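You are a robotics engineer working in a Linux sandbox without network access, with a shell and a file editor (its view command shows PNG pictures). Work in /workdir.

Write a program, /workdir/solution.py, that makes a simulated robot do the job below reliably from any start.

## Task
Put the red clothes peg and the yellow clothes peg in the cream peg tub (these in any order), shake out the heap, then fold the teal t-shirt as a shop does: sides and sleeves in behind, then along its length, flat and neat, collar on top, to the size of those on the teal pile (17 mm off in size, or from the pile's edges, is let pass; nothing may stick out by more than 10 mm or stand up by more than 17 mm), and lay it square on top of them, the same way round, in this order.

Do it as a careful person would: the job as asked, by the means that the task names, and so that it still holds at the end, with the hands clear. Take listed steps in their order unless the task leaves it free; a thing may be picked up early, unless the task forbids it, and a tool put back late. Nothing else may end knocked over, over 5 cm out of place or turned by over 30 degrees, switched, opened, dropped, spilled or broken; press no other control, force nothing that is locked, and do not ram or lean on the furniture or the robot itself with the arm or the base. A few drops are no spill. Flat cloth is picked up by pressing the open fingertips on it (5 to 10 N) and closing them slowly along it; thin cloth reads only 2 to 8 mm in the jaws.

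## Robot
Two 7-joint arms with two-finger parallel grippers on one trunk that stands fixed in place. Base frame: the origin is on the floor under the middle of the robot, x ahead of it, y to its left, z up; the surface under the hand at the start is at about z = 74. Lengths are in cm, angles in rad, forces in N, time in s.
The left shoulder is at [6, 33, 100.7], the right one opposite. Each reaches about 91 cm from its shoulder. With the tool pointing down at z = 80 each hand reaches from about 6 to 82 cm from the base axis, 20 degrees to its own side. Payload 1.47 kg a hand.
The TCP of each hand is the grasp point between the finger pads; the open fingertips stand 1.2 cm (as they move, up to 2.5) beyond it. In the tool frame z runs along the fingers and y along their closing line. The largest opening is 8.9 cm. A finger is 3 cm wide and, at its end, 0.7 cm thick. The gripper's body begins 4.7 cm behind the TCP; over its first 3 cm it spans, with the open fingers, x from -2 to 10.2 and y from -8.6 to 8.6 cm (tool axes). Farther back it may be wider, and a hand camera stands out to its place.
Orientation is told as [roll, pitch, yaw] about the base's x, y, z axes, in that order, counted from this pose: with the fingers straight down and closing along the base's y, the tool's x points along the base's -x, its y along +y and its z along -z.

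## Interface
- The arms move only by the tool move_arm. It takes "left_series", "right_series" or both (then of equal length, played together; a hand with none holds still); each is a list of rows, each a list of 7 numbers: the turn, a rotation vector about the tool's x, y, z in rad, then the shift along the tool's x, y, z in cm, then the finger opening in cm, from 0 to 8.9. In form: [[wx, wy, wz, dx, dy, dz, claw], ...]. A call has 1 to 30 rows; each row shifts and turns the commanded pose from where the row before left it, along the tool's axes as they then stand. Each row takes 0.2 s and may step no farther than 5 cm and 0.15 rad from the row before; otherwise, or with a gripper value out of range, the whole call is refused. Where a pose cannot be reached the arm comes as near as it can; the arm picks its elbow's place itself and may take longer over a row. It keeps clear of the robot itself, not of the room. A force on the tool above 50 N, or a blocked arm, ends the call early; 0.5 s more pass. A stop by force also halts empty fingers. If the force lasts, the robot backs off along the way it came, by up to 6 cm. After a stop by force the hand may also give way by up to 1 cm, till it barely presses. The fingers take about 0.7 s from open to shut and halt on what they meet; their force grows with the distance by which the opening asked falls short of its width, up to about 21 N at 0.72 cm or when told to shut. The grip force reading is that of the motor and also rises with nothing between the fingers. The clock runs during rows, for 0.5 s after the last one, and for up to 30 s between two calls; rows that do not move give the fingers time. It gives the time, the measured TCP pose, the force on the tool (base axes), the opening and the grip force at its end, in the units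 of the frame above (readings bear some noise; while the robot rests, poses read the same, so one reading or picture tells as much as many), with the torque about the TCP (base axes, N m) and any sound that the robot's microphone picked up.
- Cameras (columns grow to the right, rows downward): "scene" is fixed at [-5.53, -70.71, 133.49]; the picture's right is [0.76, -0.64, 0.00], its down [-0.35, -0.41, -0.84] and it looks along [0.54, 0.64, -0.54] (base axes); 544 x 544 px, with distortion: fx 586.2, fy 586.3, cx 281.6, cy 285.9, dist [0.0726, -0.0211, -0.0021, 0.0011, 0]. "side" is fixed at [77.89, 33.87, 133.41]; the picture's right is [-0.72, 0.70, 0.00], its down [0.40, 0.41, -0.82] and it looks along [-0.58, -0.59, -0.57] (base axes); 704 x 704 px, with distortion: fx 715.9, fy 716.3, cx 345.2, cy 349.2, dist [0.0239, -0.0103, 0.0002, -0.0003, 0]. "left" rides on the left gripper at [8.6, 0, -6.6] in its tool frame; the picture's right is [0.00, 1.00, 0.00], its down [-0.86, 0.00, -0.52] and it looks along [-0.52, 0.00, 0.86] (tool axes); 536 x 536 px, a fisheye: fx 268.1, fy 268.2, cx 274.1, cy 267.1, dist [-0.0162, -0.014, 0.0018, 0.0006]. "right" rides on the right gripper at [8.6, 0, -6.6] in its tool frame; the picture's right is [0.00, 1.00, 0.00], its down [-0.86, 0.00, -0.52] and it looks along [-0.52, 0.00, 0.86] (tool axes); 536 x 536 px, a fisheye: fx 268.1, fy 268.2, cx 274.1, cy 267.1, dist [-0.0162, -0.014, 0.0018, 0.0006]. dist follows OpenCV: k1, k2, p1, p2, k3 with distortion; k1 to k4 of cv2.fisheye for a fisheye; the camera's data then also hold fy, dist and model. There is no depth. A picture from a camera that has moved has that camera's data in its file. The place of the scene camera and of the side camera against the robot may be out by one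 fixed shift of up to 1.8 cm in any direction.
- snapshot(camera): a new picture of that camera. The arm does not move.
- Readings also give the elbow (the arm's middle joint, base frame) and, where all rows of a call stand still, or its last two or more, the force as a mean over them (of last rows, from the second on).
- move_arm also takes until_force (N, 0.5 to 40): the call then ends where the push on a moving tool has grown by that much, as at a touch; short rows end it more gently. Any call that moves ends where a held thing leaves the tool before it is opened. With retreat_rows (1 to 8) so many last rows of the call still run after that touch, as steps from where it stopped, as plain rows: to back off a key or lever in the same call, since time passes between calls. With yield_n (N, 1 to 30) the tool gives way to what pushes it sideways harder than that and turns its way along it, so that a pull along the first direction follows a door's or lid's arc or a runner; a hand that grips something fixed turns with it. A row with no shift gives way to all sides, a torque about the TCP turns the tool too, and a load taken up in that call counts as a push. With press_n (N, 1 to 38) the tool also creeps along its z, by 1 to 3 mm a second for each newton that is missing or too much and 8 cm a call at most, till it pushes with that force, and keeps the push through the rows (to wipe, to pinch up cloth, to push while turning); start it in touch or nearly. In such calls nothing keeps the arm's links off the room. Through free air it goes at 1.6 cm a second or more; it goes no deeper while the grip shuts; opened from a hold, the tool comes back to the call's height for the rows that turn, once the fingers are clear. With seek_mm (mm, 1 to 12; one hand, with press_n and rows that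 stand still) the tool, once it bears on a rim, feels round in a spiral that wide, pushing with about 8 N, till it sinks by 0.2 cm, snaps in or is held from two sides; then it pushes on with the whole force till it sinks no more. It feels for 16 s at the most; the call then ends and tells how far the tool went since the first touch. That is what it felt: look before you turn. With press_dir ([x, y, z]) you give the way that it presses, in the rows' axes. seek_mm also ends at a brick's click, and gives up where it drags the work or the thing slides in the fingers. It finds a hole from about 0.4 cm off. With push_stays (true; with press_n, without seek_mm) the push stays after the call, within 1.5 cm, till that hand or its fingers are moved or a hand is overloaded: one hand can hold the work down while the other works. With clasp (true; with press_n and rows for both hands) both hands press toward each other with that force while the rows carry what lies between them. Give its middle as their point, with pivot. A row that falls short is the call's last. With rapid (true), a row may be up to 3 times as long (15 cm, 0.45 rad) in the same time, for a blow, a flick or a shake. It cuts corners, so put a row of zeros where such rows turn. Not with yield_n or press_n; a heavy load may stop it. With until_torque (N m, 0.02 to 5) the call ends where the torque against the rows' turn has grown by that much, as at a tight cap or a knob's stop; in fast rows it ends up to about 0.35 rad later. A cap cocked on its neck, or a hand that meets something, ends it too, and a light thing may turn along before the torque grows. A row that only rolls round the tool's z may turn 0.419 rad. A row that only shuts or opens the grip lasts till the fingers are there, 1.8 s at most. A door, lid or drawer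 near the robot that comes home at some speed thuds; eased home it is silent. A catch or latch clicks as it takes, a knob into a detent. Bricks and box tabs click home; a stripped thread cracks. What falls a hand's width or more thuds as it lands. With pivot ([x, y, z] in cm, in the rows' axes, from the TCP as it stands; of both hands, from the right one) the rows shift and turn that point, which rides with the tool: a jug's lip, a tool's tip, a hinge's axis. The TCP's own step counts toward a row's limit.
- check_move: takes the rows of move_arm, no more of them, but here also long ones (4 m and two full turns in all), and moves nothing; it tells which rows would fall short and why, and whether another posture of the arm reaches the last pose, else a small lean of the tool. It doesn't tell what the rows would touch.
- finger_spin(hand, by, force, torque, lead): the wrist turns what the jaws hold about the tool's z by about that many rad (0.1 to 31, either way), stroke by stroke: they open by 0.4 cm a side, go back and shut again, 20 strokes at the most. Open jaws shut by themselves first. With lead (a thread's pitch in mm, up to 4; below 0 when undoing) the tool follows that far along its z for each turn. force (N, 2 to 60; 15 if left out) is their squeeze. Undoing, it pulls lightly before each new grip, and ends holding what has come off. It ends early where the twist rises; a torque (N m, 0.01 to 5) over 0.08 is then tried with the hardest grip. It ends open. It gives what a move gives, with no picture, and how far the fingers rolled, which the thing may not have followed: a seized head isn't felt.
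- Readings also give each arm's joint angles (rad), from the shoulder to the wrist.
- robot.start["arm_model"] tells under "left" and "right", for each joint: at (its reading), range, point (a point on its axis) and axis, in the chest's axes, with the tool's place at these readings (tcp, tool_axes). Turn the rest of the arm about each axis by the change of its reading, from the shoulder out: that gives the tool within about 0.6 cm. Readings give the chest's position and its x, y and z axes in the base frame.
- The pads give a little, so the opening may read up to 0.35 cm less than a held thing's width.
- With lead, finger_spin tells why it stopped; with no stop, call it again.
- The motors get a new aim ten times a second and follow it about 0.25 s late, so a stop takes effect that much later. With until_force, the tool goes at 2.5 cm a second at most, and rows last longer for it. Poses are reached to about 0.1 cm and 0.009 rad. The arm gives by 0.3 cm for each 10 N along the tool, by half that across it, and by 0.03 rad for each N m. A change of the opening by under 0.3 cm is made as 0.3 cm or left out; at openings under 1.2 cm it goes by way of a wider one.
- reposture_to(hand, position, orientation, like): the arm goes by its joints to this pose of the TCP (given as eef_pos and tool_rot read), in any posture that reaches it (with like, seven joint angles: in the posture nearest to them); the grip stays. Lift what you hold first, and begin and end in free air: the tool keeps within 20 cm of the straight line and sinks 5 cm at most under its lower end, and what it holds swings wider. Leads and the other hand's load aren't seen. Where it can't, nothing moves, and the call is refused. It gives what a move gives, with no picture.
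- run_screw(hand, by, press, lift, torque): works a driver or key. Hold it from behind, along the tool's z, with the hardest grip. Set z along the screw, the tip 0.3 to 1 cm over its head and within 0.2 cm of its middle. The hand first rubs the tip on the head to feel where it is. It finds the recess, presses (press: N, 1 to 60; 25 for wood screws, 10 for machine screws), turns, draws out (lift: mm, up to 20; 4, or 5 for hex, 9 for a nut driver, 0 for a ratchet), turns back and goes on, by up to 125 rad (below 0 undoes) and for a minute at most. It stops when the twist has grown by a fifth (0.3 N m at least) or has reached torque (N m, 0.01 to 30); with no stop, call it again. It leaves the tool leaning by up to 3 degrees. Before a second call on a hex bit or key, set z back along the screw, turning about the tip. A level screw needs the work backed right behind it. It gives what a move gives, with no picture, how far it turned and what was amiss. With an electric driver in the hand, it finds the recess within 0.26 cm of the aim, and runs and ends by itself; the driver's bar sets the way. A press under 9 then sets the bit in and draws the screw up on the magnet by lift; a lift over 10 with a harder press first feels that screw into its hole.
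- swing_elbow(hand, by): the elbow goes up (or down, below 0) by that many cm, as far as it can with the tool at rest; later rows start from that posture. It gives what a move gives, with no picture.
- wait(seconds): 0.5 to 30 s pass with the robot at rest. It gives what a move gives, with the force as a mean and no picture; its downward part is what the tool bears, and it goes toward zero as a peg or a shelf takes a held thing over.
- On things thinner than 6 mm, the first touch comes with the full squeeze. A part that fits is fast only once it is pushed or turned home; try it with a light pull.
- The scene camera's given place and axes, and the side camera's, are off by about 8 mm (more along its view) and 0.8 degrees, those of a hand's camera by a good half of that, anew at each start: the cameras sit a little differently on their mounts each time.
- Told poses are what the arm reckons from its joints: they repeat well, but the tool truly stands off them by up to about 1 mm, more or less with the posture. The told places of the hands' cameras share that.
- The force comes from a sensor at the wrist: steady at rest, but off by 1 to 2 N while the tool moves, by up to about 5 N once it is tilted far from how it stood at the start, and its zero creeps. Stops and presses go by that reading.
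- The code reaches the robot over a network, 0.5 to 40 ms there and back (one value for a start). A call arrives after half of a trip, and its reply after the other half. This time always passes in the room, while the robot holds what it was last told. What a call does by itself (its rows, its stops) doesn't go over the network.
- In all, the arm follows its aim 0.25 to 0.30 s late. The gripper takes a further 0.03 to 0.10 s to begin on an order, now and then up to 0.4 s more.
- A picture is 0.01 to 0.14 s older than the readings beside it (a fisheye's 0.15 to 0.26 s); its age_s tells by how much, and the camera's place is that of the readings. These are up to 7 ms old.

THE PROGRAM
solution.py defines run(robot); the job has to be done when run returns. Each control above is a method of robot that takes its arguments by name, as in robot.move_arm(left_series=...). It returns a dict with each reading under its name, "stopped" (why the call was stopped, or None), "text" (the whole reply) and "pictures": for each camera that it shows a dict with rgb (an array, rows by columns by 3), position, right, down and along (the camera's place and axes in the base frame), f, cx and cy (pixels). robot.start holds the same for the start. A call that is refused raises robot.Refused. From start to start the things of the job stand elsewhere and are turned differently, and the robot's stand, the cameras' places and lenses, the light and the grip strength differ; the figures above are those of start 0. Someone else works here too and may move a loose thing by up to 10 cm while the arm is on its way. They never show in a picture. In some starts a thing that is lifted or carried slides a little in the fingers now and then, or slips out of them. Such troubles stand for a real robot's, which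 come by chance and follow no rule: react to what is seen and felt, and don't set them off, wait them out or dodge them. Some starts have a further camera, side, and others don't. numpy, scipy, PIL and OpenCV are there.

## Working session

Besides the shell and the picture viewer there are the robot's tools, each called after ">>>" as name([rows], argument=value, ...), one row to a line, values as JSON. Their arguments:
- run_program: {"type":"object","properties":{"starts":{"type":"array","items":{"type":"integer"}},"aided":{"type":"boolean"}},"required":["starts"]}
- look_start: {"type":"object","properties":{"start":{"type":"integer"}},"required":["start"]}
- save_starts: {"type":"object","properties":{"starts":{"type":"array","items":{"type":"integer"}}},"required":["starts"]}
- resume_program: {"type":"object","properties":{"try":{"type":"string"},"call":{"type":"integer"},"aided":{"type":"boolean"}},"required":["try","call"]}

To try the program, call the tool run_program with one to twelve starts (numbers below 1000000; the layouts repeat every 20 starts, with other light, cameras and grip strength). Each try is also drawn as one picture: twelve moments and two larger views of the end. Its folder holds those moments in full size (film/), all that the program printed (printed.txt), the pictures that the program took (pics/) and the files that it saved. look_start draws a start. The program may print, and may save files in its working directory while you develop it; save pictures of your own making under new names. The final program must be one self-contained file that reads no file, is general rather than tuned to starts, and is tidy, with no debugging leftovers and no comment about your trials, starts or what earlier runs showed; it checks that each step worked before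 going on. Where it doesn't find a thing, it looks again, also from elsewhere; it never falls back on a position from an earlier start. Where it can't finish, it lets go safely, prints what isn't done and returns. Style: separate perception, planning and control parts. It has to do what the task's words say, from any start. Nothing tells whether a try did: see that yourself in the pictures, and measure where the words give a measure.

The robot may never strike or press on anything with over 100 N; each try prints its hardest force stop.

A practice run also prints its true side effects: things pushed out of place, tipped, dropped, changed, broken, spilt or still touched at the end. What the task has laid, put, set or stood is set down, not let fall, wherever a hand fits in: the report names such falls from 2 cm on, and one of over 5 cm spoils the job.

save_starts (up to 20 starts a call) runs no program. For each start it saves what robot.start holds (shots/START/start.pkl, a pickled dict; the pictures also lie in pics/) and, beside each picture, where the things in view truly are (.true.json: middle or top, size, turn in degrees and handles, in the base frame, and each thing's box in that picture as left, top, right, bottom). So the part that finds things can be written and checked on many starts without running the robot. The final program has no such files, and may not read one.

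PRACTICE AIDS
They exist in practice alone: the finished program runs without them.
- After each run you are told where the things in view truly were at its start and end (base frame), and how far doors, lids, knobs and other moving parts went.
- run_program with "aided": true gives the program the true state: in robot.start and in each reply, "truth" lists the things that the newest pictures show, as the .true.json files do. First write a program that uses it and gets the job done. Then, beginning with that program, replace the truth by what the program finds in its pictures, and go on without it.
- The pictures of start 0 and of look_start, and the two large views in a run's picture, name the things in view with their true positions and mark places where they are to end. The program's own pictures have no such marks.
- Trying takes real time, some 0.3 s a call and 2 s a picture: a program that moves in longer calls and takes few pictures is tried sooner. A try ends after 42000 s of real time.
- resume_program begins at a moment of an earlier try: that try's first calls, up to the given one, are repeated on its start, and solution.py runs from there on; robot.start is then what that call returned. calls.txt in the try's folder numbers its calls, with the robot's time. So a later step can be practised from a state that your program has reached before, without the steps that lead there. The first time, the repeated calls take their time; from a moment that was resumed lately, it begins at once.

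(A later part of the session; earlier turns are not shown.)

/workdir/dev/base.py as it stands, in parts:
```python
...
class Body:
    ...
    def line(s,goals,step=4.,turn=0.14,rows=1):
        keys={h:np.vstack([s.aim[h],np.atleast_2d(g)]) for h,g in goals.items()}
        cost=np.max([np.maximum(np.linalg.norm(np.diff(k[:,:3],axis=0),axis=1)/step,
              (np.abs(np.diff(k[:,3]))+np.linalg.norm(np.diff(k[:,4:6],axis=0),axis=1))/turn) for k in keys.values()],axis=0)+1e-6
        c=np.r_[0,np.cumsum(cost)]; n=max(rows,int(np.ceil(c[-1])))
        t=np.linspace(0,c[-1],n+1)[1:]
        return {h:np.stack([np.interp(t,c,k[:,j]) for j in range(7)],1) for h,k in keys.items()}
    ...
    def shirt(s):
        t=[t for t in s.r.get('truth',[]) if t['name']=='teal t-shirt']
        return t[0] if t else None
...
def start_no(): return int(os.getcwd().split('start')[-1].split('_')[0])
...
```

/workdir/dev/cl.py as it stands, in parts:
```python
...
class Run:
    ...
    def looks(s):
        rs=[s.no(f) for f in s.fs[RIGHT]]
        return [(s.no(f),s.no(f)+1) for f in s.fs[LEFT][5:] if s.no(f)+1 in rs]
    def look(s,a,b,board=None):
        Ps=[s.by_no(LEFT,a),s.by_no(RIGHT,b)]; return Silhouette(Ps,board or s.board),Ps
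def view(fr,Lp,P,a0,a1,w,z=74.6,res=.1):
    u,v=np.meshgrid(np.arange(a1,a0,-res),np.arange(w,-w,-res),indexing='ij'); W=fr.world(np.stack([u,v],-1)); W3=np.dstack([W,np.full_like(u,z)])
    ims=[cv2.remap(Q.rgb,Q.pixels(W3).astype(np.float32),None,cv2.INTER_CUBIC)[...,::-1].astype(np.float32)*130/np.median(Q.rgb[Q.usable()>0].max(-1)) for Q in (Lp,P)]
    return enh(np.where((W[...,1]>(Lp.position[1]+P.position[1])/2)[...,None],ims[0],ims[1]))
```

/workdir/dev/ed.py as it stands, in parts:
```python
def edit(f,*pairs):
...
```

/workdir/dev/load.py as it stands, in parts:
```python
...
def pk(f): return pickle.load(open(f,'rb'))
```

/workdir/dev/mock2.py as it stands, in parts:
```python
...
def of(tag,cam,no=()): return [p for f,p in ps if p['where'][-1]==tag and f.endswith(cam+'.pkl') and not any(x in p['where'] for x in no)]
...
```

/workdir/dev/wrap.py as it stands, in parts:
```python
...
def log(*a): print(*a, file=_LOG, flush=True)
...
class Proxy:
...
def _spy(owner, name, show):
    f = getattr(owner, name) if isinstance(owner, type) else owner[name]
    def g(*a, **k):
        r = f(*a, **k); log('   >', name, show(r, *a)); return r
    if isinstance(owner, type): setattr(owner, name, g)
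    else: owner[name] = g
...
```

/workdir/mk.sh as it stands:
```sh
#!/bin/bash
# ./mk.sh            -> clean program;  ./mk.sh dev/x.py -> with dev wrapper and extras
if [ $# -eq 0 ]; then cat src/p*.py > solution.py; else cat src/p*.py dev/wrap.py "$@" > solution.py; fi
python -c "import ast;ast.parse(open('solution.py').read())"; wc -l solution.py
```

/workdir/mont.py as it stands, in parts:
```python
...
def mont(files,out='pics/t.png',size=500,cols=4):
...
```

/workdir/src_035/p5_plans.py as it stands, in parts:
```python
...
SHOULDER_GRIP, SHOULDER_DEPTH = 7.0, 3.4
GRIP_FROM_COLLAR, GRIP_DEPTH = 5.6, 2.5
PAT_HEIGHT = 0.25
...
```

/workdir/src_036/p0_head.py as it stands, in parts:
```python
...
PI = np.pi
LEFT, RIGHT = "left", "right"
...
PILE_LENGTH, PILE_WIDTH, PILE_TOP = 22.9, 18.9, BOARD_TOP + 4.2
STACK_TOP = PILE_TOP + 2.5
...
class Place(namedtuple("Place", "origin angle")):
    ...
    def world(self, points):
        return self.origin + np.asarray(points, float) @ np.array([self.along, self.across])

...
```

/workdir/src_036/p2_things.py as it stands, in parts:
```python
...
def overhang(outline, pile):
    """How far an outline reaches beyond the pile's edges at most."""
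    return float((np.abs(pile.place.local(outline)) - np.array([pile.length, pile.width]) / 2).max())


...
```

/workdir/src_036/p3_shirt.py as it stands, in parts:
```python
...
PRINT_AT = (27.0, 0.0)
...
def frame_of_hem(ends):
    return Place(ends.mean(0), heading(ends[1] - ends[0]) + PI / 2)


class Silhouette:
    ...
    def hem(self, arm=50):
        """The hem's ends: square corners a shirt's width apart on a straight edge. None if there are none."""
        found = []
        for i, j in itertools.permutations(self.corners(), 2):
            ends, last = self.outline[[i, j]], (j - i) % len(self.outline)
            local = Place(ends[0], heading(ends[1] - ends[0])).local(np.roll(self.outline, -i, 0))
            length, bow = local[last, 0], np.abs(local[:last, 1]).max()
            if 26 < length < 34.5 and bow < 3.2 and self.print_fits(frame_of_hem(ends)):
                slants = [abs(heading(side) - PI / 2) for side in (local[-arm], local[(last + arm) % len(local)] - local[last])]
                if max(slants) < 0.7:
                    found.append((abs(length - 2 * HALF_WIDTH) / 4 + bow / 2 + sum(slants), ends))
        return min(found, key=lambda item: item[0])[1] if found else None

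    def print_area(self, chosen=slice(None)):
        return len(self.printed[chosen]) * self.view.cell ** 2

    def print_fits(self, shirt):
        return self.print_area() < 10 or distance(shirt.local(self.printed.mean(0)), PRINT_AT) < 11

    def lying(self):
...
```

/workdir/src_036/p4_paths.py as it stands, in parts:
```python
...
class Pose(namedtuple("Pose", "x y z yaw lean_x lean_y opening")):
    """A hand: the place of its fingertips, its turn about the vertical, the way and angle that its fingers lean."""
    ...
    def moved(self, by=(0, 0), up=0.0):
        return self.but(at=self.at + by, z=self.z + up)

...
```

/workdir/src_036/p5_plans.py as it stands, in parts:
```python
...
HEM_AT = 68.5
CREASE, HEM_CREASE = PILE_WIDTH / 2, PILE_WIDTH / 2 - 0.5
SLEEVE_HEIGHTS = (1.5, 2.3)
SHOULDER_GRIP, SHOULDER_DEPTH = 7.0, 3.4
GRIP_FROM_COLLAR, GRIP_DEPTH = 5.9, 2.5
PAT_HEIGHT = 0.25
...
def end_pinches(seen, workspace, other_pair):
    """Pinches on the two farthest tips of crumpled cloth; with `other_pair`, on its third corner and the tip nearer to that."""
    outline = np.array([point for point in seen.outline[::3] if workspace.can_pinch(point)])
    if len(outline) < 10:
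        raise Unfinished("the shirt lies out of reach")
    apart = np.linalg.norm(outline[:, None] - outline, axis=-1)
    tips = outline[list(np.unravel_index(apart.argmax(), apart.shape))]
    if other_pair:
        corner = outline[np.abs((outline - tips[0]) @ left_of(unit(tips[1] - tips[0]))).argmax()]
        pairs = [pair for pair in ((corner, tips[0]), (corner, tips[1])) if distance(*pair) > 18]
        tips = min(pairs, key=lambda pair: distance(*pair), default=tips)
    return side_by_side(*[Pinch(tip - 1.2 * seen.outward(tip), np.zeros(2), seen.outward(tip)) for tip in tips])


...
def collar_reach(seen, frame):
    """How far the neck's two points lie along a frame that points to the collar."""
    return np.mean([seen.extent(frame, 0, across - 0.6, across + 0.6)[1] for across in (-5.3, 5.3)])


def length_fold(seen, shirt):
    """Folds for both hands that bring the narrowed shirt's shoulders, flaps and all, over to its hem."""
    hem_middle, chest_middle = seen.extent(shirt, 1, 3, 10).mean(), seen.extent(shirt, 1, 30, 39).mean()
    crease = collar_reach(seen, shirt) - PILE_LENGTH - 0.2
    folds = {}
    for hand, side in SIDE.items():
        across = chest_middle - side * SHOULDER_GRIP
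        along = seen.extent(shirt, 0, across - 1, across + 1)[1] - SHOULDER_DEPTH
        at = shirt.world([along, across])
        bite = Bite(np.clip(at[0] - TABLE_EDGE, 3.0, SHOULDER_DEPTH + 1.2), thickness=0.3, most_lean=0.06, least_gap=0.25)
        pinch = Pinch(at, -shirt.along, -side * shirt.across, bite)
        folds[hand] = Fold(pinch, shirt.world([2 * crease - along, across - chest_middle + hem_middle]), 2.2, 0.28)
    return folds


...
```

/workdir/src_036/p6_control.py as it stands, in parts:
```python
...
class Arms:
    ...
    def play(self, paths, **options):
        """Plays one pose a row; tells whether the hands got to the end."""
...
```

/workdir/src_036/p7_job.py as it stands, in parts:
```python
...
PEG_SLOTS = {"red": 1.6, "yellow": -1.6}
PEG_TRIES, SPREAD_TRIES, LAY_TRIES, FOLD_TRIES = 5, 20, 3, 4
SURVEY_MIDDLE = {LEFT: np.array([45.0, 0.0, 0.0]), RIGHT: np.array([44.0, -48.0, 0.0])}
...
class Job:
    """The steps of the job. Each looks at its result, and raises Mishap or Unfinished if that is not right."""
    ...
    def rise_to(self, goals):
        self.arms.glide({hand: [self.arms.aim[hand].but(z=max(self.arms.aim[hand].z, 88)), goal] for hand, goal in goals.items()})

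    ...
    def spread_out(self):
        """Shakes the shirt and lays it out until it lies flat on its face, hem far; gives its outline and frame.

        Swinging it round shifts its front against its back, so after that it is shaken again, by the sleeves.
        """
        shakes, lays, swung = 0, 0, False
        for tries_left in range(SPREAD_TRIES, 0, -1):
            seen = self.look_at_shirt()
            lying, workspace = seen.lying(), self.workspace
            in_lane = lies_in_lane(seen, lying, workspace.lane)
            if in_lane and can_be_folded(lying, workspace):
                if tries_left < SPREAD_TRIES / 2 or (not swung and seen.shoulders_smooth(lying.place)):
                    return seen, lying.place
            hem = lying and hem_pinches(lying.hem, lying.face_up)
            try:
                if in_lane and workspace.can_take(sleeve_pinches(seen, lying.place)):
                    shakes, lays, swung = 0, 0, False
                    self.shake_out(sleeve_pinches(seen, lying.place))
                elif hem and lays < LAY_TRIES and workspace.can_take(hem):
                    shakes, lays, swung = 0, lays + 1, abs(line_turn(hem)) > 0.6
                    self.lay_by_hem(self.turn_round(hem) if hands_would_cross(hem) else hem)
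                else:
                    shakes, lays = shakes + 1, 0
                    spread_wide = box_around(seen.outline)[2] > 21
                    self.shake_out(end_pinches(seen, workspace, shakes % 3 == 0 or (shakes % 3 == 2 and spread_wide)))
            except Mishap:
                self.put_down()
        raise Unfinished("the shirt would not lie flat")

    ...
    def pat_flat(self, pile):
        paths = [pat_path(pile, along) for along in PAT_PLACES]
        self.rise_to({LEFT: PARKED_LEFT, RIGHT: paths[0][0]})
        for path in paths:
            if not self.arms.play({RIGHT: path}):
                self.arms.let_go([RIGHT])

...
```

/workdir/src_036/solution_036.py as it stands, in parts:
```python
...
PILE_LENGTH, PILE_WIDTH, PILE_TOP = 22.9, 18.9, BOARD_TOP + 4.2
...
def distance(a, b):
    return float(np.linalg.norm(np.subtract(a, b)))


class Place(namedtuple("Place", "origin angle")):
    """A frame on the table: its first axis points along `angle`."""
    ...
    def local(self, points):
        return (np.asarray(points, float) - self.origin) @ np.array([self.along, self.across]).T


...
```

```bash
cd /workdir && for d in runs/035_start*; do echo -n "${d: -3}: "; grep "snap right" $d/log.txt | grep top_z | sed -E "s/.*snap right ([a-z_\/]*).*'top_z': ([0-9.]*).*/\1 \2/" | tail -13 | awk '{printf "%s:%s ", substr($1,1,9), $2}'; echo; done; echo; for d in runs/030_start*; do echo -n "${d: -3}: "; grep -E "snap right.*top_z|MAIN DONE|EXTRA" $d/log.txt | sed -E "s/.*snap right ([a-z_\/]*).*'top_z': ([0-9.]*).*/\1 \2/" | tail -18 | awk '{printf "%s:%s ", substr($1,1,5), $2}'; echo; done; cat dev/b6.py | head -60
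```

```text
132: spread_ou:77.4 spread_ou:76.6 fold_over:77.0 fold_over:78.0 fold_over:78.1 look_at_p:78.1 look_at_p:78.1 trace_pil:78.1 trace_pil:78.1 stack/loo:78.1 trace_pil:82.3 trace_pil:82.3 stack/loo:82.3 
134: spread_ou:77.1 spread_ou:76.3 fold_over:76.3 fold_over:77.9 fold_over:77.6 look_at_p:77.6 look_at_p:77.6 trace_pil:77.6 trace_pil:77.6 stack/loo:77.6 trace_pil:81.9 trace_pil:81.9 stack/loo:81.9 
141: look_at_p:77.8 look_at_p:77.8 trace_pil:77.8 trace_pil:77.8 stack/loo:77.8 trace_pil:82.4 trace_pil:82.4 stack/loo:82.4 stack:82.4 stack:82.5 trace_pil:82.5 trace_pil:82.5 stack/loo:82.5 
143: fold_over:78.1 look_at_p:78.1 look_at_p:78.1 trace_pil:78.1 trace_pil:78.1 stack/loo:78.1 trace_pil:82.0 trace_pil:82.0 stack/loo:82.0 stack:82.0 trace_pil:82.0 trace_pil:82.0 stack/loo:82.0 
145: look_at_p:77.7 look_at_p:77.7 trace_pil:77.7 trace_pil:77.7 stack/loo:77.7 trace_pil:82.0 trace_pil:82.0 stack/loo:82.0 stack:82.0 stack:82.0 trace_pil:82.0 trace_pil:82.0 stack/loo:82.0 
148: fold_over:77.9 look_at_p:77.9 look_at_p:77.9 trace_pil:77.9 trace_pil:77.9 stack/loo:77.9 trace_pil:82.0 trace_pil:82.0 stack/loo:82.0 stack:82.0 trace_pil:82.0 trace_pil:82.0 stack/loo:82.0 
151: fold_over:77.8 look_at_p:77.8 look_at_p:77.8 trace_pil:77.8 trace_pil:77.8 stack/loo:77.8 trace_pil:81.9 trace_pil:81.9 stack/loo:81.9 stack:82.0 trace_pil:82.0 trace_pil:82.0 stack/loo:82.0 
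152: look_at_p:77.6 look_at_p:77.6 trace_pil:77.6 trace_pil:77.6 stack/loo:77.6 trace_pil:81.9 trace_pil:81.9 stack/loo:81.9 stack:81.9 stack:81.9 trace_pil:81.9 trace_pil:81.9 stack/loo:81.9 
153: spread_ou:76.7 spread_ou:76.7 fold_over:76.9 fold_over:78.0 fold_over:78.0 look_at_p:78.0 look_at_p:78.0 trace_pil:78.0 trace_pil:78.0 stack/loo:78.0 trace_pil:82.0 trace_pil:82.0 stack/loo:82.0 
154: look_at_p:77.5 look_at_p:77.5 trace_pil:77.5 trace_pil:77.5 stack/loo:77.5 trace_pil:82.8 trace_pil:82.8 stack/loo:82.8 stack:82.8 stack:83.3 trace_pil:83.3 trace_pil:83.3 stack/loo:83.3 
171: fold_over:77.8 look_at_p:77.8 look_at_p:77.8 trace_pil:77.8 trace_pil:77.8 stack/loo:77.8 trace_pil:81.7 trace_pil:81.7 stack/loo:81.7 stack:81.7 trace_pil:81.7 trace_pil:81.7 stack/loo:81.7 
174: look_at_p:77.8 look_at_p:77.8 trace_pil:77.8 trace_pil:77.8 stack/loo:77.8 trace_pil:82.1 trace_pil:82.1 stack/loo:82.1 stack:82.1 stack:82.1 trace_pil:82.1 trace_pil:82.1 stack/loo:82.1 

120: trace:82.6 stack:82.5 stack:82.3 stack:82.1 stack:82.0 pat_f:82.0 trace:82.0 trace:82.0 MAIN:DONE EXTRA:strokes stack:85.4 stack:86.3 stack:86.5 stack:86.5 trace:86.5 trace:86.5 AFTER:EXTRA put_b:86.6 
122: trace:83.1 trace:83.1 stack:82.7 stack:82.4 stack:82.2 stack:82.2 pat_f:82.2 trace:82.2 trace:82.2 MAIN:DONE EXTRA:hard stack:82.2 stack:82.2 stack:82.2 trace:82.2 trace:82.2 AFTER:EXTRA put_b:82.2 
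123: trace:83.1 stack:82.9 stack:82.5 stack:82.0 stack:81.9 pat_f:81.9 trace:81.9 trace:81.9 MAIN:DONE EXTRA:strokes stack:84.8 stack:86.1 stack:86.2 stack:86.2 trace:86.2 trace:86.2 AFTER:EXTRA put_b:86.2 
126: trace:82.7 stack:82.6 stack:82.4 stack:82.1 stack:82.1 pat_f:82.1 trace:82.1 trace:82.1 MAIN:DONE EXTRA:strokes stack:85.5 stack:86.3 stack:84.1 stack:84.1 trace:84.1 trace:84.1 AFTER:EXTRA put_b:83.8 
127: trace:82.5 trace:82.5 stack:82.3 stack:82.2 stack:81.8 stack:81.8 pat_f:81.8 trace:81.8 trace:81.8 MAIN:DONE EXTRA:hard stack:81.8 stack:81.8 stack:81.8 trace:81.8 trace:81.8 AFTER:EXTRA put_b:81.8 
132: trace:83.8 trace:83.8 stack:82.9 stack:82.4 stack:82.2 stack:82.2 pat_f:82.2 trace:82.2 trace:82.2 MAIN:DONE EXTRA:hard stack:82.0 stack:82.0 stack:82.0 trace:82.0 trace:82.0 AFTER:EXTRA put_b:82.0 
133: trace:82.9 trace:82.9 stack:82.6 stack:82.2 stack:81.8 stack:81.8 pat_f:81.8 trace:81.8 trace:81.8 MAIN:DONE EXTRA:hard stack:81.8 stack:81.7 stack:81.7 trace:81.7 trace:81.7 AFTER:EXTRA put_b:81.7 
134: trace:84.3 trace:84.3 stack:83.8 stack:83.1 stack:82.8 stack:82.5 pat_f:82.5 trace:82.5 trace:82.5 MAIN:DONE EXTRA:hard stack:82.5 stack:82.6 stack:82.6 trace:82.6 trace:82.6 AFTER:EXTRA put_b:82.6 
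135: trace:82.7 trace:82.7 stack:82.6 stack:82.4 stack:81.9 stack:81.7 pat_f:81.7 trace:81.7 trace:81.7 MAIN:DONE EXTRA:hard stack:81.7 stack:81.7 stack:81.7 trace:81.7 trace:81.7 AFTER:EXTRA put_b:81.7 
136: trace:82.9 stack:82.7 stack:82.4 stack:82.1 stack:82.0 pat_f:82.0 trace:82.0 trace:82.0 MAIN:DONE EXTRA:strokes stack:83.9 stack:85.6 stack:85.9 stack:85.9 trace:85.9 trace:85.9 AFTER:EXTRA put_b:85.8 
138: sprea:83.8 sprea:76.7 sprea:76.3 turn_:78.5 sprea:76.8 
139: trace:82.9 stack:82.5 stack:82.3 stack:82.1 stack:81.7 pat_f:81.7 trace:81.7 trace:81.7 MAIN:DONE EXTRA:strokes stack:84.1 stack:85.4 stack:86.0 stack:86.0 trace:86.0 trace:86.0 AFTER:EXTRA put_b:85.9 

_spy(globals(), 'squared_up', lambda r, *a: r)
_spy(globals(), 'overhang', lambda r, *a: r)
_spy(globals(), 'packet_is_neat', lambda r, *a: r)
_tp = Job.trace_pile
def trace_pile(self, pile, top):
    o = _tp(self, pile, top); n = self.arms.robot.n
    pickle.dump(dict(outline=o, pile=(tuple(pile.place), pile.length, pile.width)), open(f'p{n:03d}.pk', 'wb'))
    return o
Job.trace_pile = trace_pile
_st = Job.stack
_su = squared_up
def squared_up(*a):
    global PILE; PILE = _su(*a); return PILE
_cp = Job.carry_packet
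def carry_packet(self, *a):
    _cp(self, *a); self.look_at_board(); log('BEFORE PATS', overhang(self.trace_pile(PILE, STACK_TOP), PILE))
Job.carry_packet = carry_packet
def pat_flat(self, pile):
    paths = [pat_path(pile, along) for along in PAT_PLACES]
    self.rise_to({LEFT: PARKED_LEFT, RIGHT: paths[0][0]})
    for path in paths:
        self.arms.play({RIGHT: path}); self.cameras.picture(RIGHT)
    self.look_at_board()
Job.pat_flat = pat_flat
_stack = Job.stack
def stack(self, *a):
    ok = _stack(self, *a); pile = PILE.place; k = ORDER.index(start_no()); log('MAIN DONE', ok)
    if k // 3 % 2 == 0:
        log('EXTRA hard presses')
        for along in (-9.8, -7):
            spots = [Pose.of(pile.world([along, across]), PILE_TOP, pile.angle + PI, opening=2.4) for across in (6.2, 0, -6.2)]
            self.rise_to({RIGHT: spots[0].moved(up=6)})
            self.arms.play({RIGHT: [s.moved(up=up) for s in spots for up in (5.5, 2.4, 0.8, 0.2, -0.25, -0.25, -0.25, 2.4, 5.5)]}); self.cameras.picture(RIGHT)
    else:
        log('EXTRA strokes')
        for across in (6.3, -6.3, 0):
            def at(along, up): return Pose.of(pile.world([along, across]), PILE_TOP + up, pile.angle + PI / 2, opening=2.4)
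            self.rise_to({RIGHT: at(-9.5, 6)})
            self.arms.play({RIGHT: [at(*q) for q in ((-9.5, 3), (-9.3, 1.5), (-8, 1.3), (-6, 1.3), (-4, 1.3), (-2, 1.3), (0, 1.3), (2, 1.3), (4, 1.4), (5, 3), (5, 6))]}); self.cameras.picture(RIGHT)
    self.look_at_board(); log('AFTER EXTRA', overhang(self.trace_pile(PILE, STACK_TOP), PILE))
    return ok
Job.stack = stack
ORDER = [132, 133, 122, 120, 123, 126, 127, 134, 135, 136, 138, 139]
def variant(n):
    global GRIP_DEPTH, STACKING, PAT_HEIGHT, PAT_PLACES
    k = ORDER.index(n); GRIP_DEPTH = (2.7, 2.2)[k % 2]; roll, slack = ((0, 0.1), (-0.15, -0.4), (-0.28, -1.0))[k % 3]
    STACKING = STACKING[:-1] + ((0, PILE_TOP + 1.5, 0.6, roll, slack),); PAT_HEIGHT = (0.55, 0.2)[k // 6]
    if k // 2 % 2: PAT_PLACES = PAT_PLACES[::-1]
    log('VAR', GRIP_DEPTH, roll, slack, PAT_HEIGHT, PAT_PLACES)
_neat = packet_is_neat
packet_is_neat = lambda seen, shirt: _neat(seen, shirt) or seen.print_area() > 35
MOST_OVERHANG = 9
FOLD_TRIES = 1
BUDGET = 11500
```

View /workdir/pics/t.png

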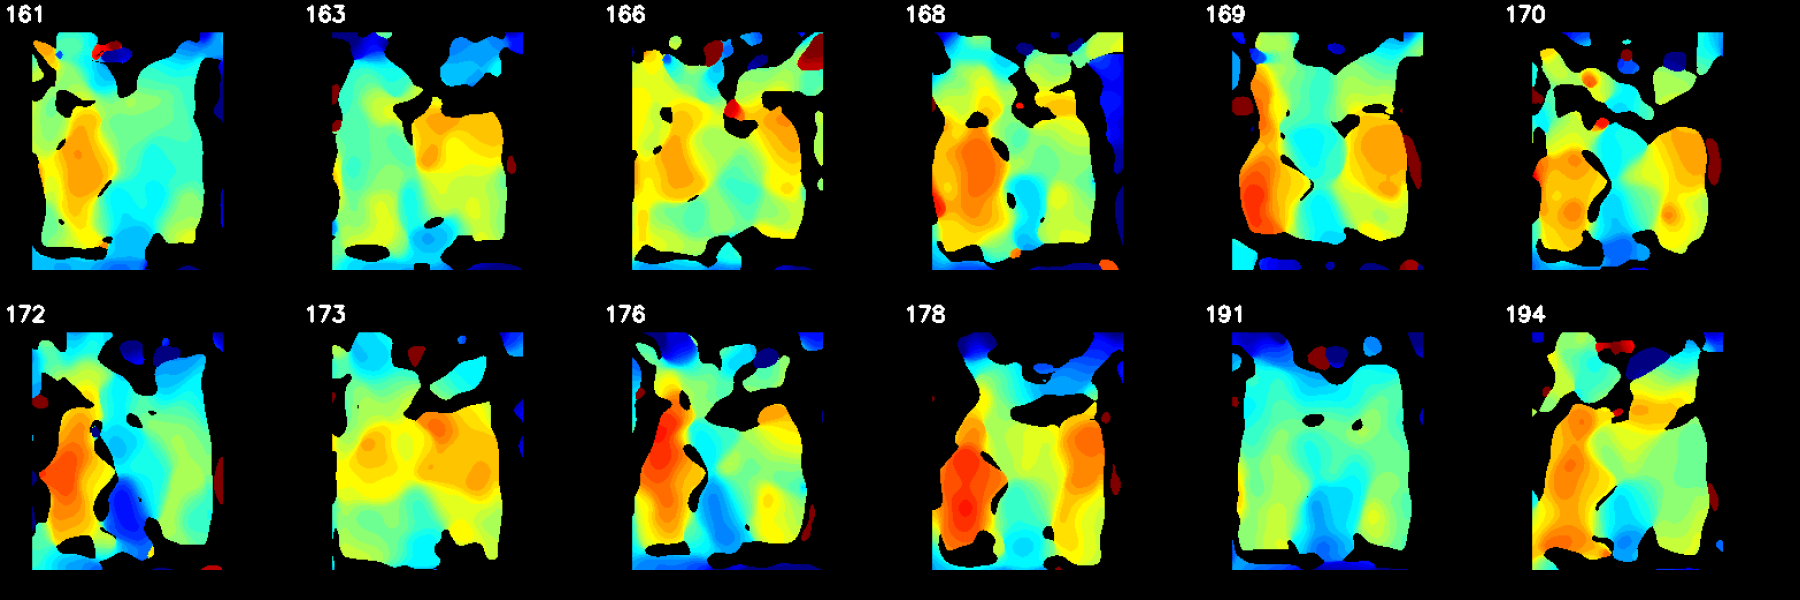

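```bash
cd /workdir && cat dev/sils.py; ls -lt dev | head -8; cat dev/x4.py | head -40; ls keep/*.pk /workdir/*.pk 2>/dev/null | head -30
```

```text
"""sils.py run... : cache silhouettes of all looks"""
exec(open('/workdir/dev/tvs.py').read().split("if __name__")[0])
def looks(run):
    for f in sorted(glob.glob(f'runs/{run}_start*/v*_right.pkl')):
        p=pk(f)
        if 'look_at_shirt' not in p['where']: continue
        n=int(f.split('/v')[-1][:3]); d=os.path.dirname(f)
        t=[t for t in p.get('truth') or [] if t['name']=='teal t-shirt']
        yield d,n,p['where'],(t[0] if t else None)
def sil(d,n):
    L,_=pic(f'{d}/v{n-1:03d}_left.pkl'); R,p=pic(f'{d}/v{n:03d}_right.pkl')
    return Silhouette([L,R],Place(*p['board']))
total 340
-rw-r--r-- 1 agent agent   865 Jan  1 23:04 off.py
-rw-r--r-- 1 agent agent   966 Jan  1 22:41 r2.py
-rw-r--r-- 1 agent agent  1180 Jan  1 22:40 r1.py
-rw-r--r-- 1 agent agent  1091 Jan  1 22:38 lk.py
-rw-r--r-- 1 agent agent  2378 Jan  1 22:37 hts.py
-rw-r--r-- 1 agent agent  2816 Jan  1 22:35 meas.py
-rw-r--r-- 1 agent agent     1 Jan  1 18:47 none.py

Proxy.close_ups = False
Proxy.outside = lambda s, t: None
def main(p):
    job = Job(p); arms = job.arms; job.look_at_board(); job.look_at_shirt(); lane = job.workspace.lane; log('lane', lane)
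    def home():
        job.rise_to({hand: Pose.of((45, -2 + SIDE[hand] * 13), 100, PI, opening=WIDE) for hand in HANDS})
        for hand in HANDS: arms.settle_elbow(hand)
    P = Bite(4.4, 1.1, .55, -2.0)
    V = {'pk': (P, 0), 'pk+.3': (P, .3), 'pk+.6': (P, .6), 'sh+.25': (Bite(4.5, .3, .06), .25), 'sh+.45': (Bite(4.5, .3, .06), .45)}
    limit = (30, 40, None)[start_no() // 20 % 3]
    for name in list(V) * 4:
        bite, up = V[name]; home()
        if name[0] == 'p': pinches = {h: Pinch(lane.world([63, SIDE[h] * 6.7]), -SIDE[h] * lane.across, lane.along, bite) for h in HANDS}
        else: pinches = {h: Pinch(lane.world([29.5, SIDE[h] * 7]), lane.along, SIDE[h] * lane.across, bite) for h in HANDS}
        starts = job.workspace.pinch_poses(pinches)
        arms.glide({h: [pose.moved(-2 * pinches[h].sweep, 14), pose.moved(up=3), pose.moved(up=up)] for h, pose in starts.items()})
        arms.play({h: closing_path(arms.aim[h], pinches[h]) for h in HANDS}, press_n=6, **({'until_force': limit} if limit else {}))
        r = arms.reading
        log('RES', name, limit, 'STOP ' + r['stopped'][11:90] if r['stopped'] else 'ok', [(r[h + '_eef_pos'][2], r[h + '_ft_force'][2], r[h + '_finger_gap']) for h in HANDS], 'OOR' if 'out of reach' in r['text'] else '')
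        arms.play({h: [arms.aim[h].but(opening=3).moved(up=u) for u in (1, 4, 8, 12)] for h in HANDS})
BUDGET = 560
keep/sil036_161.pk
keep/sil036_163.pk
keep/sil036_166.pk
keep/sil036_168.pk
keep/sil036_169.pk
keep/sil036_170.pk
keep/sil036_172.pk
keep/sil036_173.pk
keep/sil036_176.pk
keep/sil036_178.pk
keep/sil036_191.pk
keep/sil036_194.pk
```

```bash
cd /workdir && cat > dev/hemw.py <<'EOF'
exec(open('/workdir/dev/cl.py').read())
x=pk('keep/sil036_163.pk'); print(type(x),len(x),type(x[0]) if isinstance(x,list) else list(x)[:3])
print(x[0] if isinstance(x,list) else next(iter(x.values())))
EOF
python dev/hemw.py 2>&1 | cut -c1-600 | head -30
```

```text
<class 'list'> 62 <class 'tuple'>
(array([[ 38.55,  -1.95],
       [ 38.7 ,  -2.1 ],
       [ 38.85,  -2.25],
       [ 39.  ,  -2.4 ],
       [ 39.  ,  -2.55],
       [ 39.15,  -2.7 ],
       [ 39.  ,  -2.85],
       [ 39.  ,  -3.  ],
       [ 38.85,  -3.15],
       [ 38.85,  -3.3 ],
       [ 38.7 ,  -3.45],
       [ 38.7 ,  -3.6 ],
       [ 38.7 ,  -3.75],
       [ 38.7 ,  -3.9 ],
       [ 38.85,  -4.05],
       [ 38.85,  -4.2 ],
       [ 38.85,  -4.35],
       [ 38.85,  -4.5 ],
       [ 38.85,  -4.65],
       [ 38.85,  -4.8 ],
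       [ 38.85,  -4.95],
       [ 38.85,  -5.1 ],
       [ 38.85,  -5.25],
       [ 38.85,  -5.4 ],
       [ 38.85,  -5.55],
       [ 38.85,  -5.7 ],
       [ 38.85,  -5.85],
       [ 38.85,  -6.  ],
       [ 39.  ,  -6.15],
```

```bash
cd /workdir && cat > dev/hemw.py <<'EOF'
exec(open('/workdir/dev/cl.py').read())
x=pk('keep/sil036_163.pk'); print([ (type(e).__name__, getattr(e,'shape',None), e if not hasattr(e,'shape') else '') for e in x[3]])
EOF
python dev/hemw.py 2>&1 | cut -c1-1200 | head -30
```

```text
[('ndarray', (975, 2), ''), ('ndarray', (61966, 2), ''), ('ndarray', (0, 2), '')]
```

```bash
cd /workdir && cat > /tmp/e1.py <<'EOF'
exec(open('dev/ed.py').read())
edit('src/p3_shirt.py',
 ("            if 26 < length < 34.5 and bow < 3.2 and self.print_fits(frame_of_hem(ends)):\n",
  "            if 26 < length < 34.5 and bow < 3.2 and self.body_follows(frame_of_hem(ends), length):\n"),
 ('''    def print_fits(self, shirt):
        return self.print_area() < 10 or distance(shirt.local(self.printed.mean(0)), PRINT_AT) < 11
''','''    def body_follows(self, shirt, hem_length):
        """Whether the cloth beyond a supposed hem keeps its width and has the print, if that shows, in its place."""
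        along, across = shirt.local(self.points).T
        waist = across[np.abs(along - 12) < 0.3]
        in_place = self.print_area() < 10 or distance(shirt.local(self.printed.mean(0)), PRINT_AT) < 11
        return in_place and len(waist) > 0 and np.ptp(waist) > hem_length - 3.3
'''))
edit('src/p5_plans.py',
 ("CREASE, HEM_CREASE = PILE_WIDTH / 2, PILE_WIDTH / 2 - 0.5","CREASE, HEM_CREASE = PILE_WIDTH / 2 - 0.15, PILE_WIDTH / 2 - 0.65"),
 ("GRIP_FROM_COLLAR, GRIP_DEPTH = 5.9, 2.5","GRIP_FROM_COLLAR, GRIP_DEPTH = 5.6, 2.5"),
 ("crease = collar_reach(seen, shirt) - PILE_LENGTH - 0.2","crease = collar_reach(seen, shirt) - PILE_LENGTH + 0.3"),
 ('''    """Pinches on the two farthest tips of crumpled cloth; with `other_pair`, on its third corner and the tip nearer to that."""
''','''    """Pinches on the two farthest tips of crumpled cloth; with `other_pair`, on its third corner and one of those tips.

    Of these, a pair too far apart for a hem or a side must be the sleeves; failing that, the nearer pair may be the hem.
    """
'''),
 ("        tips = min(pairs, key=lambda pair: distance(*pair), default=tips)\n",
  "        tips = min(pairs, key=lambda pair: (distance(*pair) < 38, distance(*pair)), default=tips)\n"))
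edit('src/p7_job.py',
 ("PEG_TRIES, SPREAD_TRIES, LAY_TRIES, FOLD_TRIES = 5, 20, 3, 4","PEG_TRIES, SPREAD_TRIES, LENIENT_TRIES, LAY_TRIES, FOLD_TRIES = 5, 30, 6, 3, 3"),
 ("if tries_left < SPREAD_TRIES / 2 or","if tries_left <= LENIENT_TRIES or"))
EOF
python /tmp/e1.py && ./mk.sh && cat > dev/hemw.py <<'EOF'
exec(open('/workdir/dev/cl.py').read())
old={}; exec(open('/workdir/src_036/solution_036.py').read(),old)
class V: cell=.15
for f in sorted(glob.glob('keep/sil036_*.pk')):
    for k,x in enumerate(pk(f)):
        if x is None: continue
        hs=[]
        for C in (old['Silhouette'],Silhouette):
            S=C.__new__(C); S.outline,S.points,S.printed=x; S.view=V; hs.append(S.hem())
        if (hs[0] is None)!=(hs[1] is None) or (hs[0] is not None and not np.allclose(*hs)): print(f,k,[h if h is None else h.round(1).tolist() for h in hs])
EOF
timeout 550 python dev/hemw.py; head -20 dev/tvs.py
```

```text
1478 solution.py
keep/sil036_163.pk 7 [[[22.5, -18.3], [51.8, -22.0]], None]
keep/sil036_163.pk 46 [[[32.0, -13.0], [64.2, -16.7]], None]
keep/sil036_163.pk 47 [[[32.0, -13.0], [64.2, -16.7]], None]
keep/sil036_172.pk 8 [[[28.4, -26.1], [51.8, -9.3]], None]
keep/sil036_172.pk 9 [[[68.6, -17.4], [66.6, 12.6]], None]
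keep/sil036_172.pk 10 [[[68.6, -17.2], [66.6, 12.6]], None]
keep/sil036_172.pk 11 [[[68.6, -17.2], [66.6, 12.6]], None]
keep/sil036_172.pk 12 [[[61.2, 7.9], [32.0, 7.4]], None]
keep/sil036_172.pk 22 [[[25.5, -12.0], [58.4, -10.8]], None]
"""tvs.py size cols run/start:n ...  top views (n = number of the right snap; left is n-1)"""
exec(open('/workdir/dev/load.py').read())
def pic(f):
    p=pk(f); return Picture(p,p['mount'],p['gap']),p
def top(P,z,box,res):
    x0,x1,y0,y1=box
    x,y=np.meshgrid(np.arange(x1,x0,-res),np.arange(y1,y0,-res),indexing='ij')
    px=P.pixels(np.stack([x,y,np.full_like(x,z)],-1)).astype(np.float32)
    return cv2.remap(P.rgb,px,None,cv2.INTER_CUBIC)[...,::-1].copy(), cv2.remap(P.usable(),px,None,cv2.INTER_NEAREST)>0, y
def enh(im,g=1.0):
    return np.clip(255*(im/255.*1.45*g)**0.9,0,255).astype(np.uint8)
def tv(d,n,box=(16,78,-34,28),res=.14,z=74.4,truth=True,label=None):
    R,p=pic(f'{d}/v{n:03d}_right.pkl'); im,ok,y=top(R,z,box,res)
    f=f'{d}/v{n-1:03d}_left.pkl'
    if os.path.exists(f):
        Lp,_=pic(f); a,oka,_=top(Lp,z,box,res); use=(y>(Lp.position[1]+R.position[1])/2)&oka|~ok
        g=np.median(im[ok&oka],0)/np.median(a[ok&oka],0); im[use]=np.clip(a*g,0,255)[use]
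    im=enh(im,130/np.median(im[ok].max(-1)))
    for t in (p.get('truth') or []) if truth else []:
        if t['name']=='teal t-shirt' and 'own_corners' in t:
```

```bash
cd /workdir && cat > dev/hemv.py <<'EOF'
exec(open('/workdir/dev/cl.py').read())
old={}; exec(open('/workdir/src_036/solution_036.py').read(),old)
ims=[]
for n,ks in ((163,(7,46)),(172,(8,9,12,22))):
    R=Run('036',n); L=R.looks()
    for k in ks:
        S,(Lp,P)=R.look(*L[k]); O=old['Silhouette'].__new__(old['Silhouette']); O.__dict__=S.__dict__; h=O.hem()
        im=np.ascontiguousarray(view(Place(np.zeros(2),0),Lp,P,15,80,36,res=.16))
        q=lambda p:(int((36-p[1])/.16),int((80-p[0])/.16))
        if h is not None: cv2.line(im,q(h[0]),q(h[1]),(0,0,255),2)
        cv2.putText(im,f'{n}:{k}',(5,20),0,.7,(0,0,255),2); ims.append(im)
mont(ims,size=380,cols=3)
EOF
timeout 550 python dev/hemv.py
```

```text
(no output)
```

View /workdir/pics/t.png

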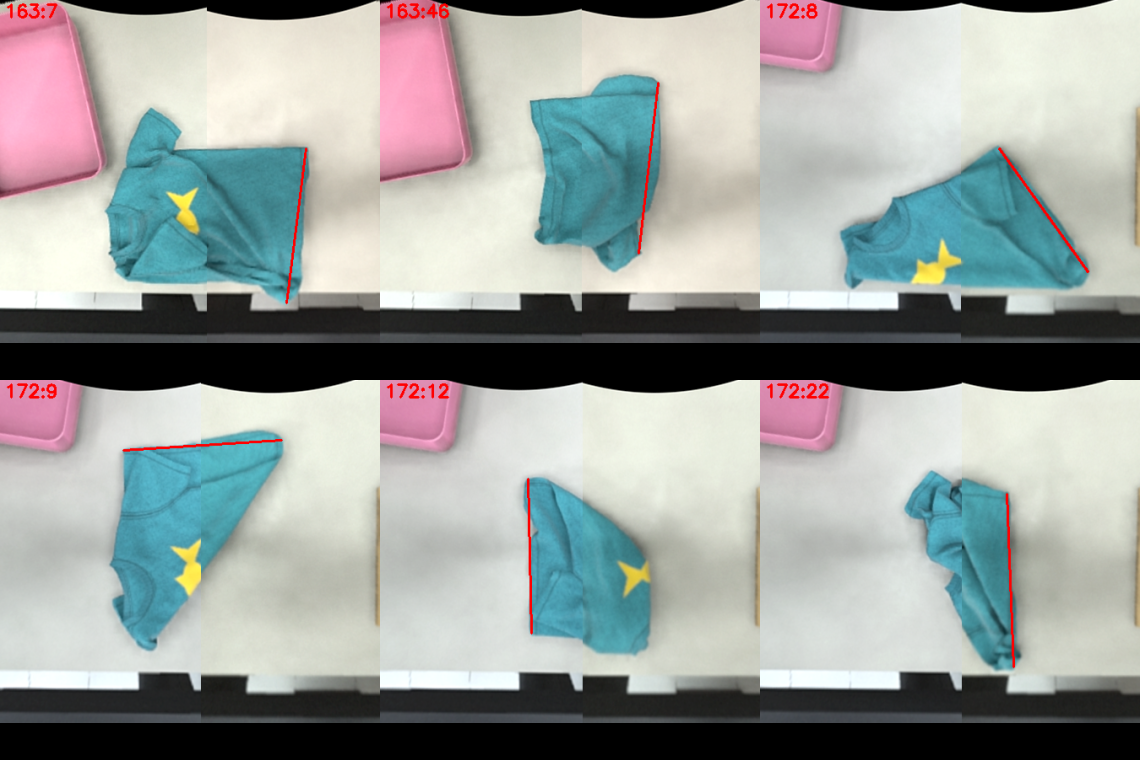

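```bash
cd /workdir && cat > dev/b8.py <<'EOF'

Proxy.close_ups = False
_out = Proxy.outside
Proxy.outside = lambda s, tag: _out(s, tag) if tag in ('shake_out',) else None
_spy(globals(), 'squared_up', lambda r, *a: r)
_spy(globals(), 'overhang', lambda r, *a: r)
_spy(globals(), 'packet_is_neat', lambda r, *a: r)
_spy(globals(), 'sleeve_pinches', lambda r, *a: [p.at for p in r.values()])
_spy(Silhouette, 'shoulders_smooth', lambda r, *a: r)
_tp = Job.trace_pile
def trace_pile(self, pile, top):
    global OUTLINE
    OUTLINE = o = _tp(self, pile, top); n = self.arms.robot.n
    pickle.dump(dict(outline=o, pile=(tuple(pile.place), pile.length, pile.width)), open(f'p{n:03d}.pk', 'wb'))
    return o
Job.trace_pile = trace_pile
_su = squared_up
def squared_up(*a):
    global PILE; PILE = _su(*a); return PILE
_stack = Job.stack
def stack(self, *a):
    ok = _stack(self, *a); pile = PILE.place; log('MAIN DONE', ok)
    if not ok: return ok
    if ORDER.index(start_no()) % 2:
        log('EXTRA same pats'); self.pat_flat(pile)
    else:
        log('EXTRA between pats')
        for along in (-6.1, -1.1, 3.7):
            spots = [Pose.of(pile.world([along, across]), PILE_TOP, pile.angle + PI, opening=2.6) for across in (5.6, -5.6)]
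            if along < -6: self.rise_to({RIGHT: spots[0].moved(up=6)})
            self.arms.play({RIGHT: [s.moved(up=up) for s in spots for up in (5.5, 2.4, 0.9, .25, .25, 2.4, 5.5)]})
    log('AFTER EXTRA', overhang(self.trace_pile(PILE, STACK_TOP), PILE))
    return ok
Job.stack = stack
ORDER = [200, 202, 204, 205, 207, 215, 217, 219, 203, 212, 201, 209]
def variant(n): log('VAR', n)
BUDGET = 10500
EOF
./mk.sh dev/none.py && timeout 500 python dev/mock2.py 151 | tail -3; tail -3 /tmp/mock_start151/log.txt | cut -c1-200; ./mk.sh dev/b8.py && timeout 500 python dev/mock2.py 200 | tail; grep -E "MAIN|EXTRA|Trace|Error" /tmp/mock_start200/log.txt; cp -r src src_038
```

```text
1562 solution.py
Not done: the board is not back in its place
   > find_board Place(origin=array([ 43.42, -36.87]), angle=np.float64(-0.10557042099815041))
#233 t=270.5 rt=0 n=5 - L[42.0, 18.0, 120.0] F[0.0, 0.0, 0.0] g8.9 e[10, 28, 130] R[40.5, -36.8, 113.4] F[0.0, 0.0, 0.0] g8.9 e[7, -23, 129]  
END 4
1598 solution.py
Not done: the board is not back in its place
MAIN DONE False
```

```bash
cd /workdir && echo "MOST_OVERHANG = 99" > /tmp/force.py && ./mk.sh dev/b8.py /tmp/force.py && for n in 200 202; do timeout 250 python dev/mock2.py $n | tail -2; grep -E "MAIN|EXTRA|Trace|Error" /tmp/mock_start$n/log.txt; done; ./mk.sh dev/b8.py; tail -3 solution.py
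```

```text
1599 solution.py
Not done: the board is not back in its place
MAIN DONE True
EXTRA between pats
AFTER EXTRA 2.0668233639077442
Not done: the board is not back in its place
MAIN DONE True
EXTRA same pats
AFTER EXTRA 2.0668233639077442
1598 solution.py
ORDER = [200, 202, 204, 205, 207, 215, 217, 219, 203, 212, 201, 209]
def variant(n): log('VAR', n)
BUDGET = 10500
```

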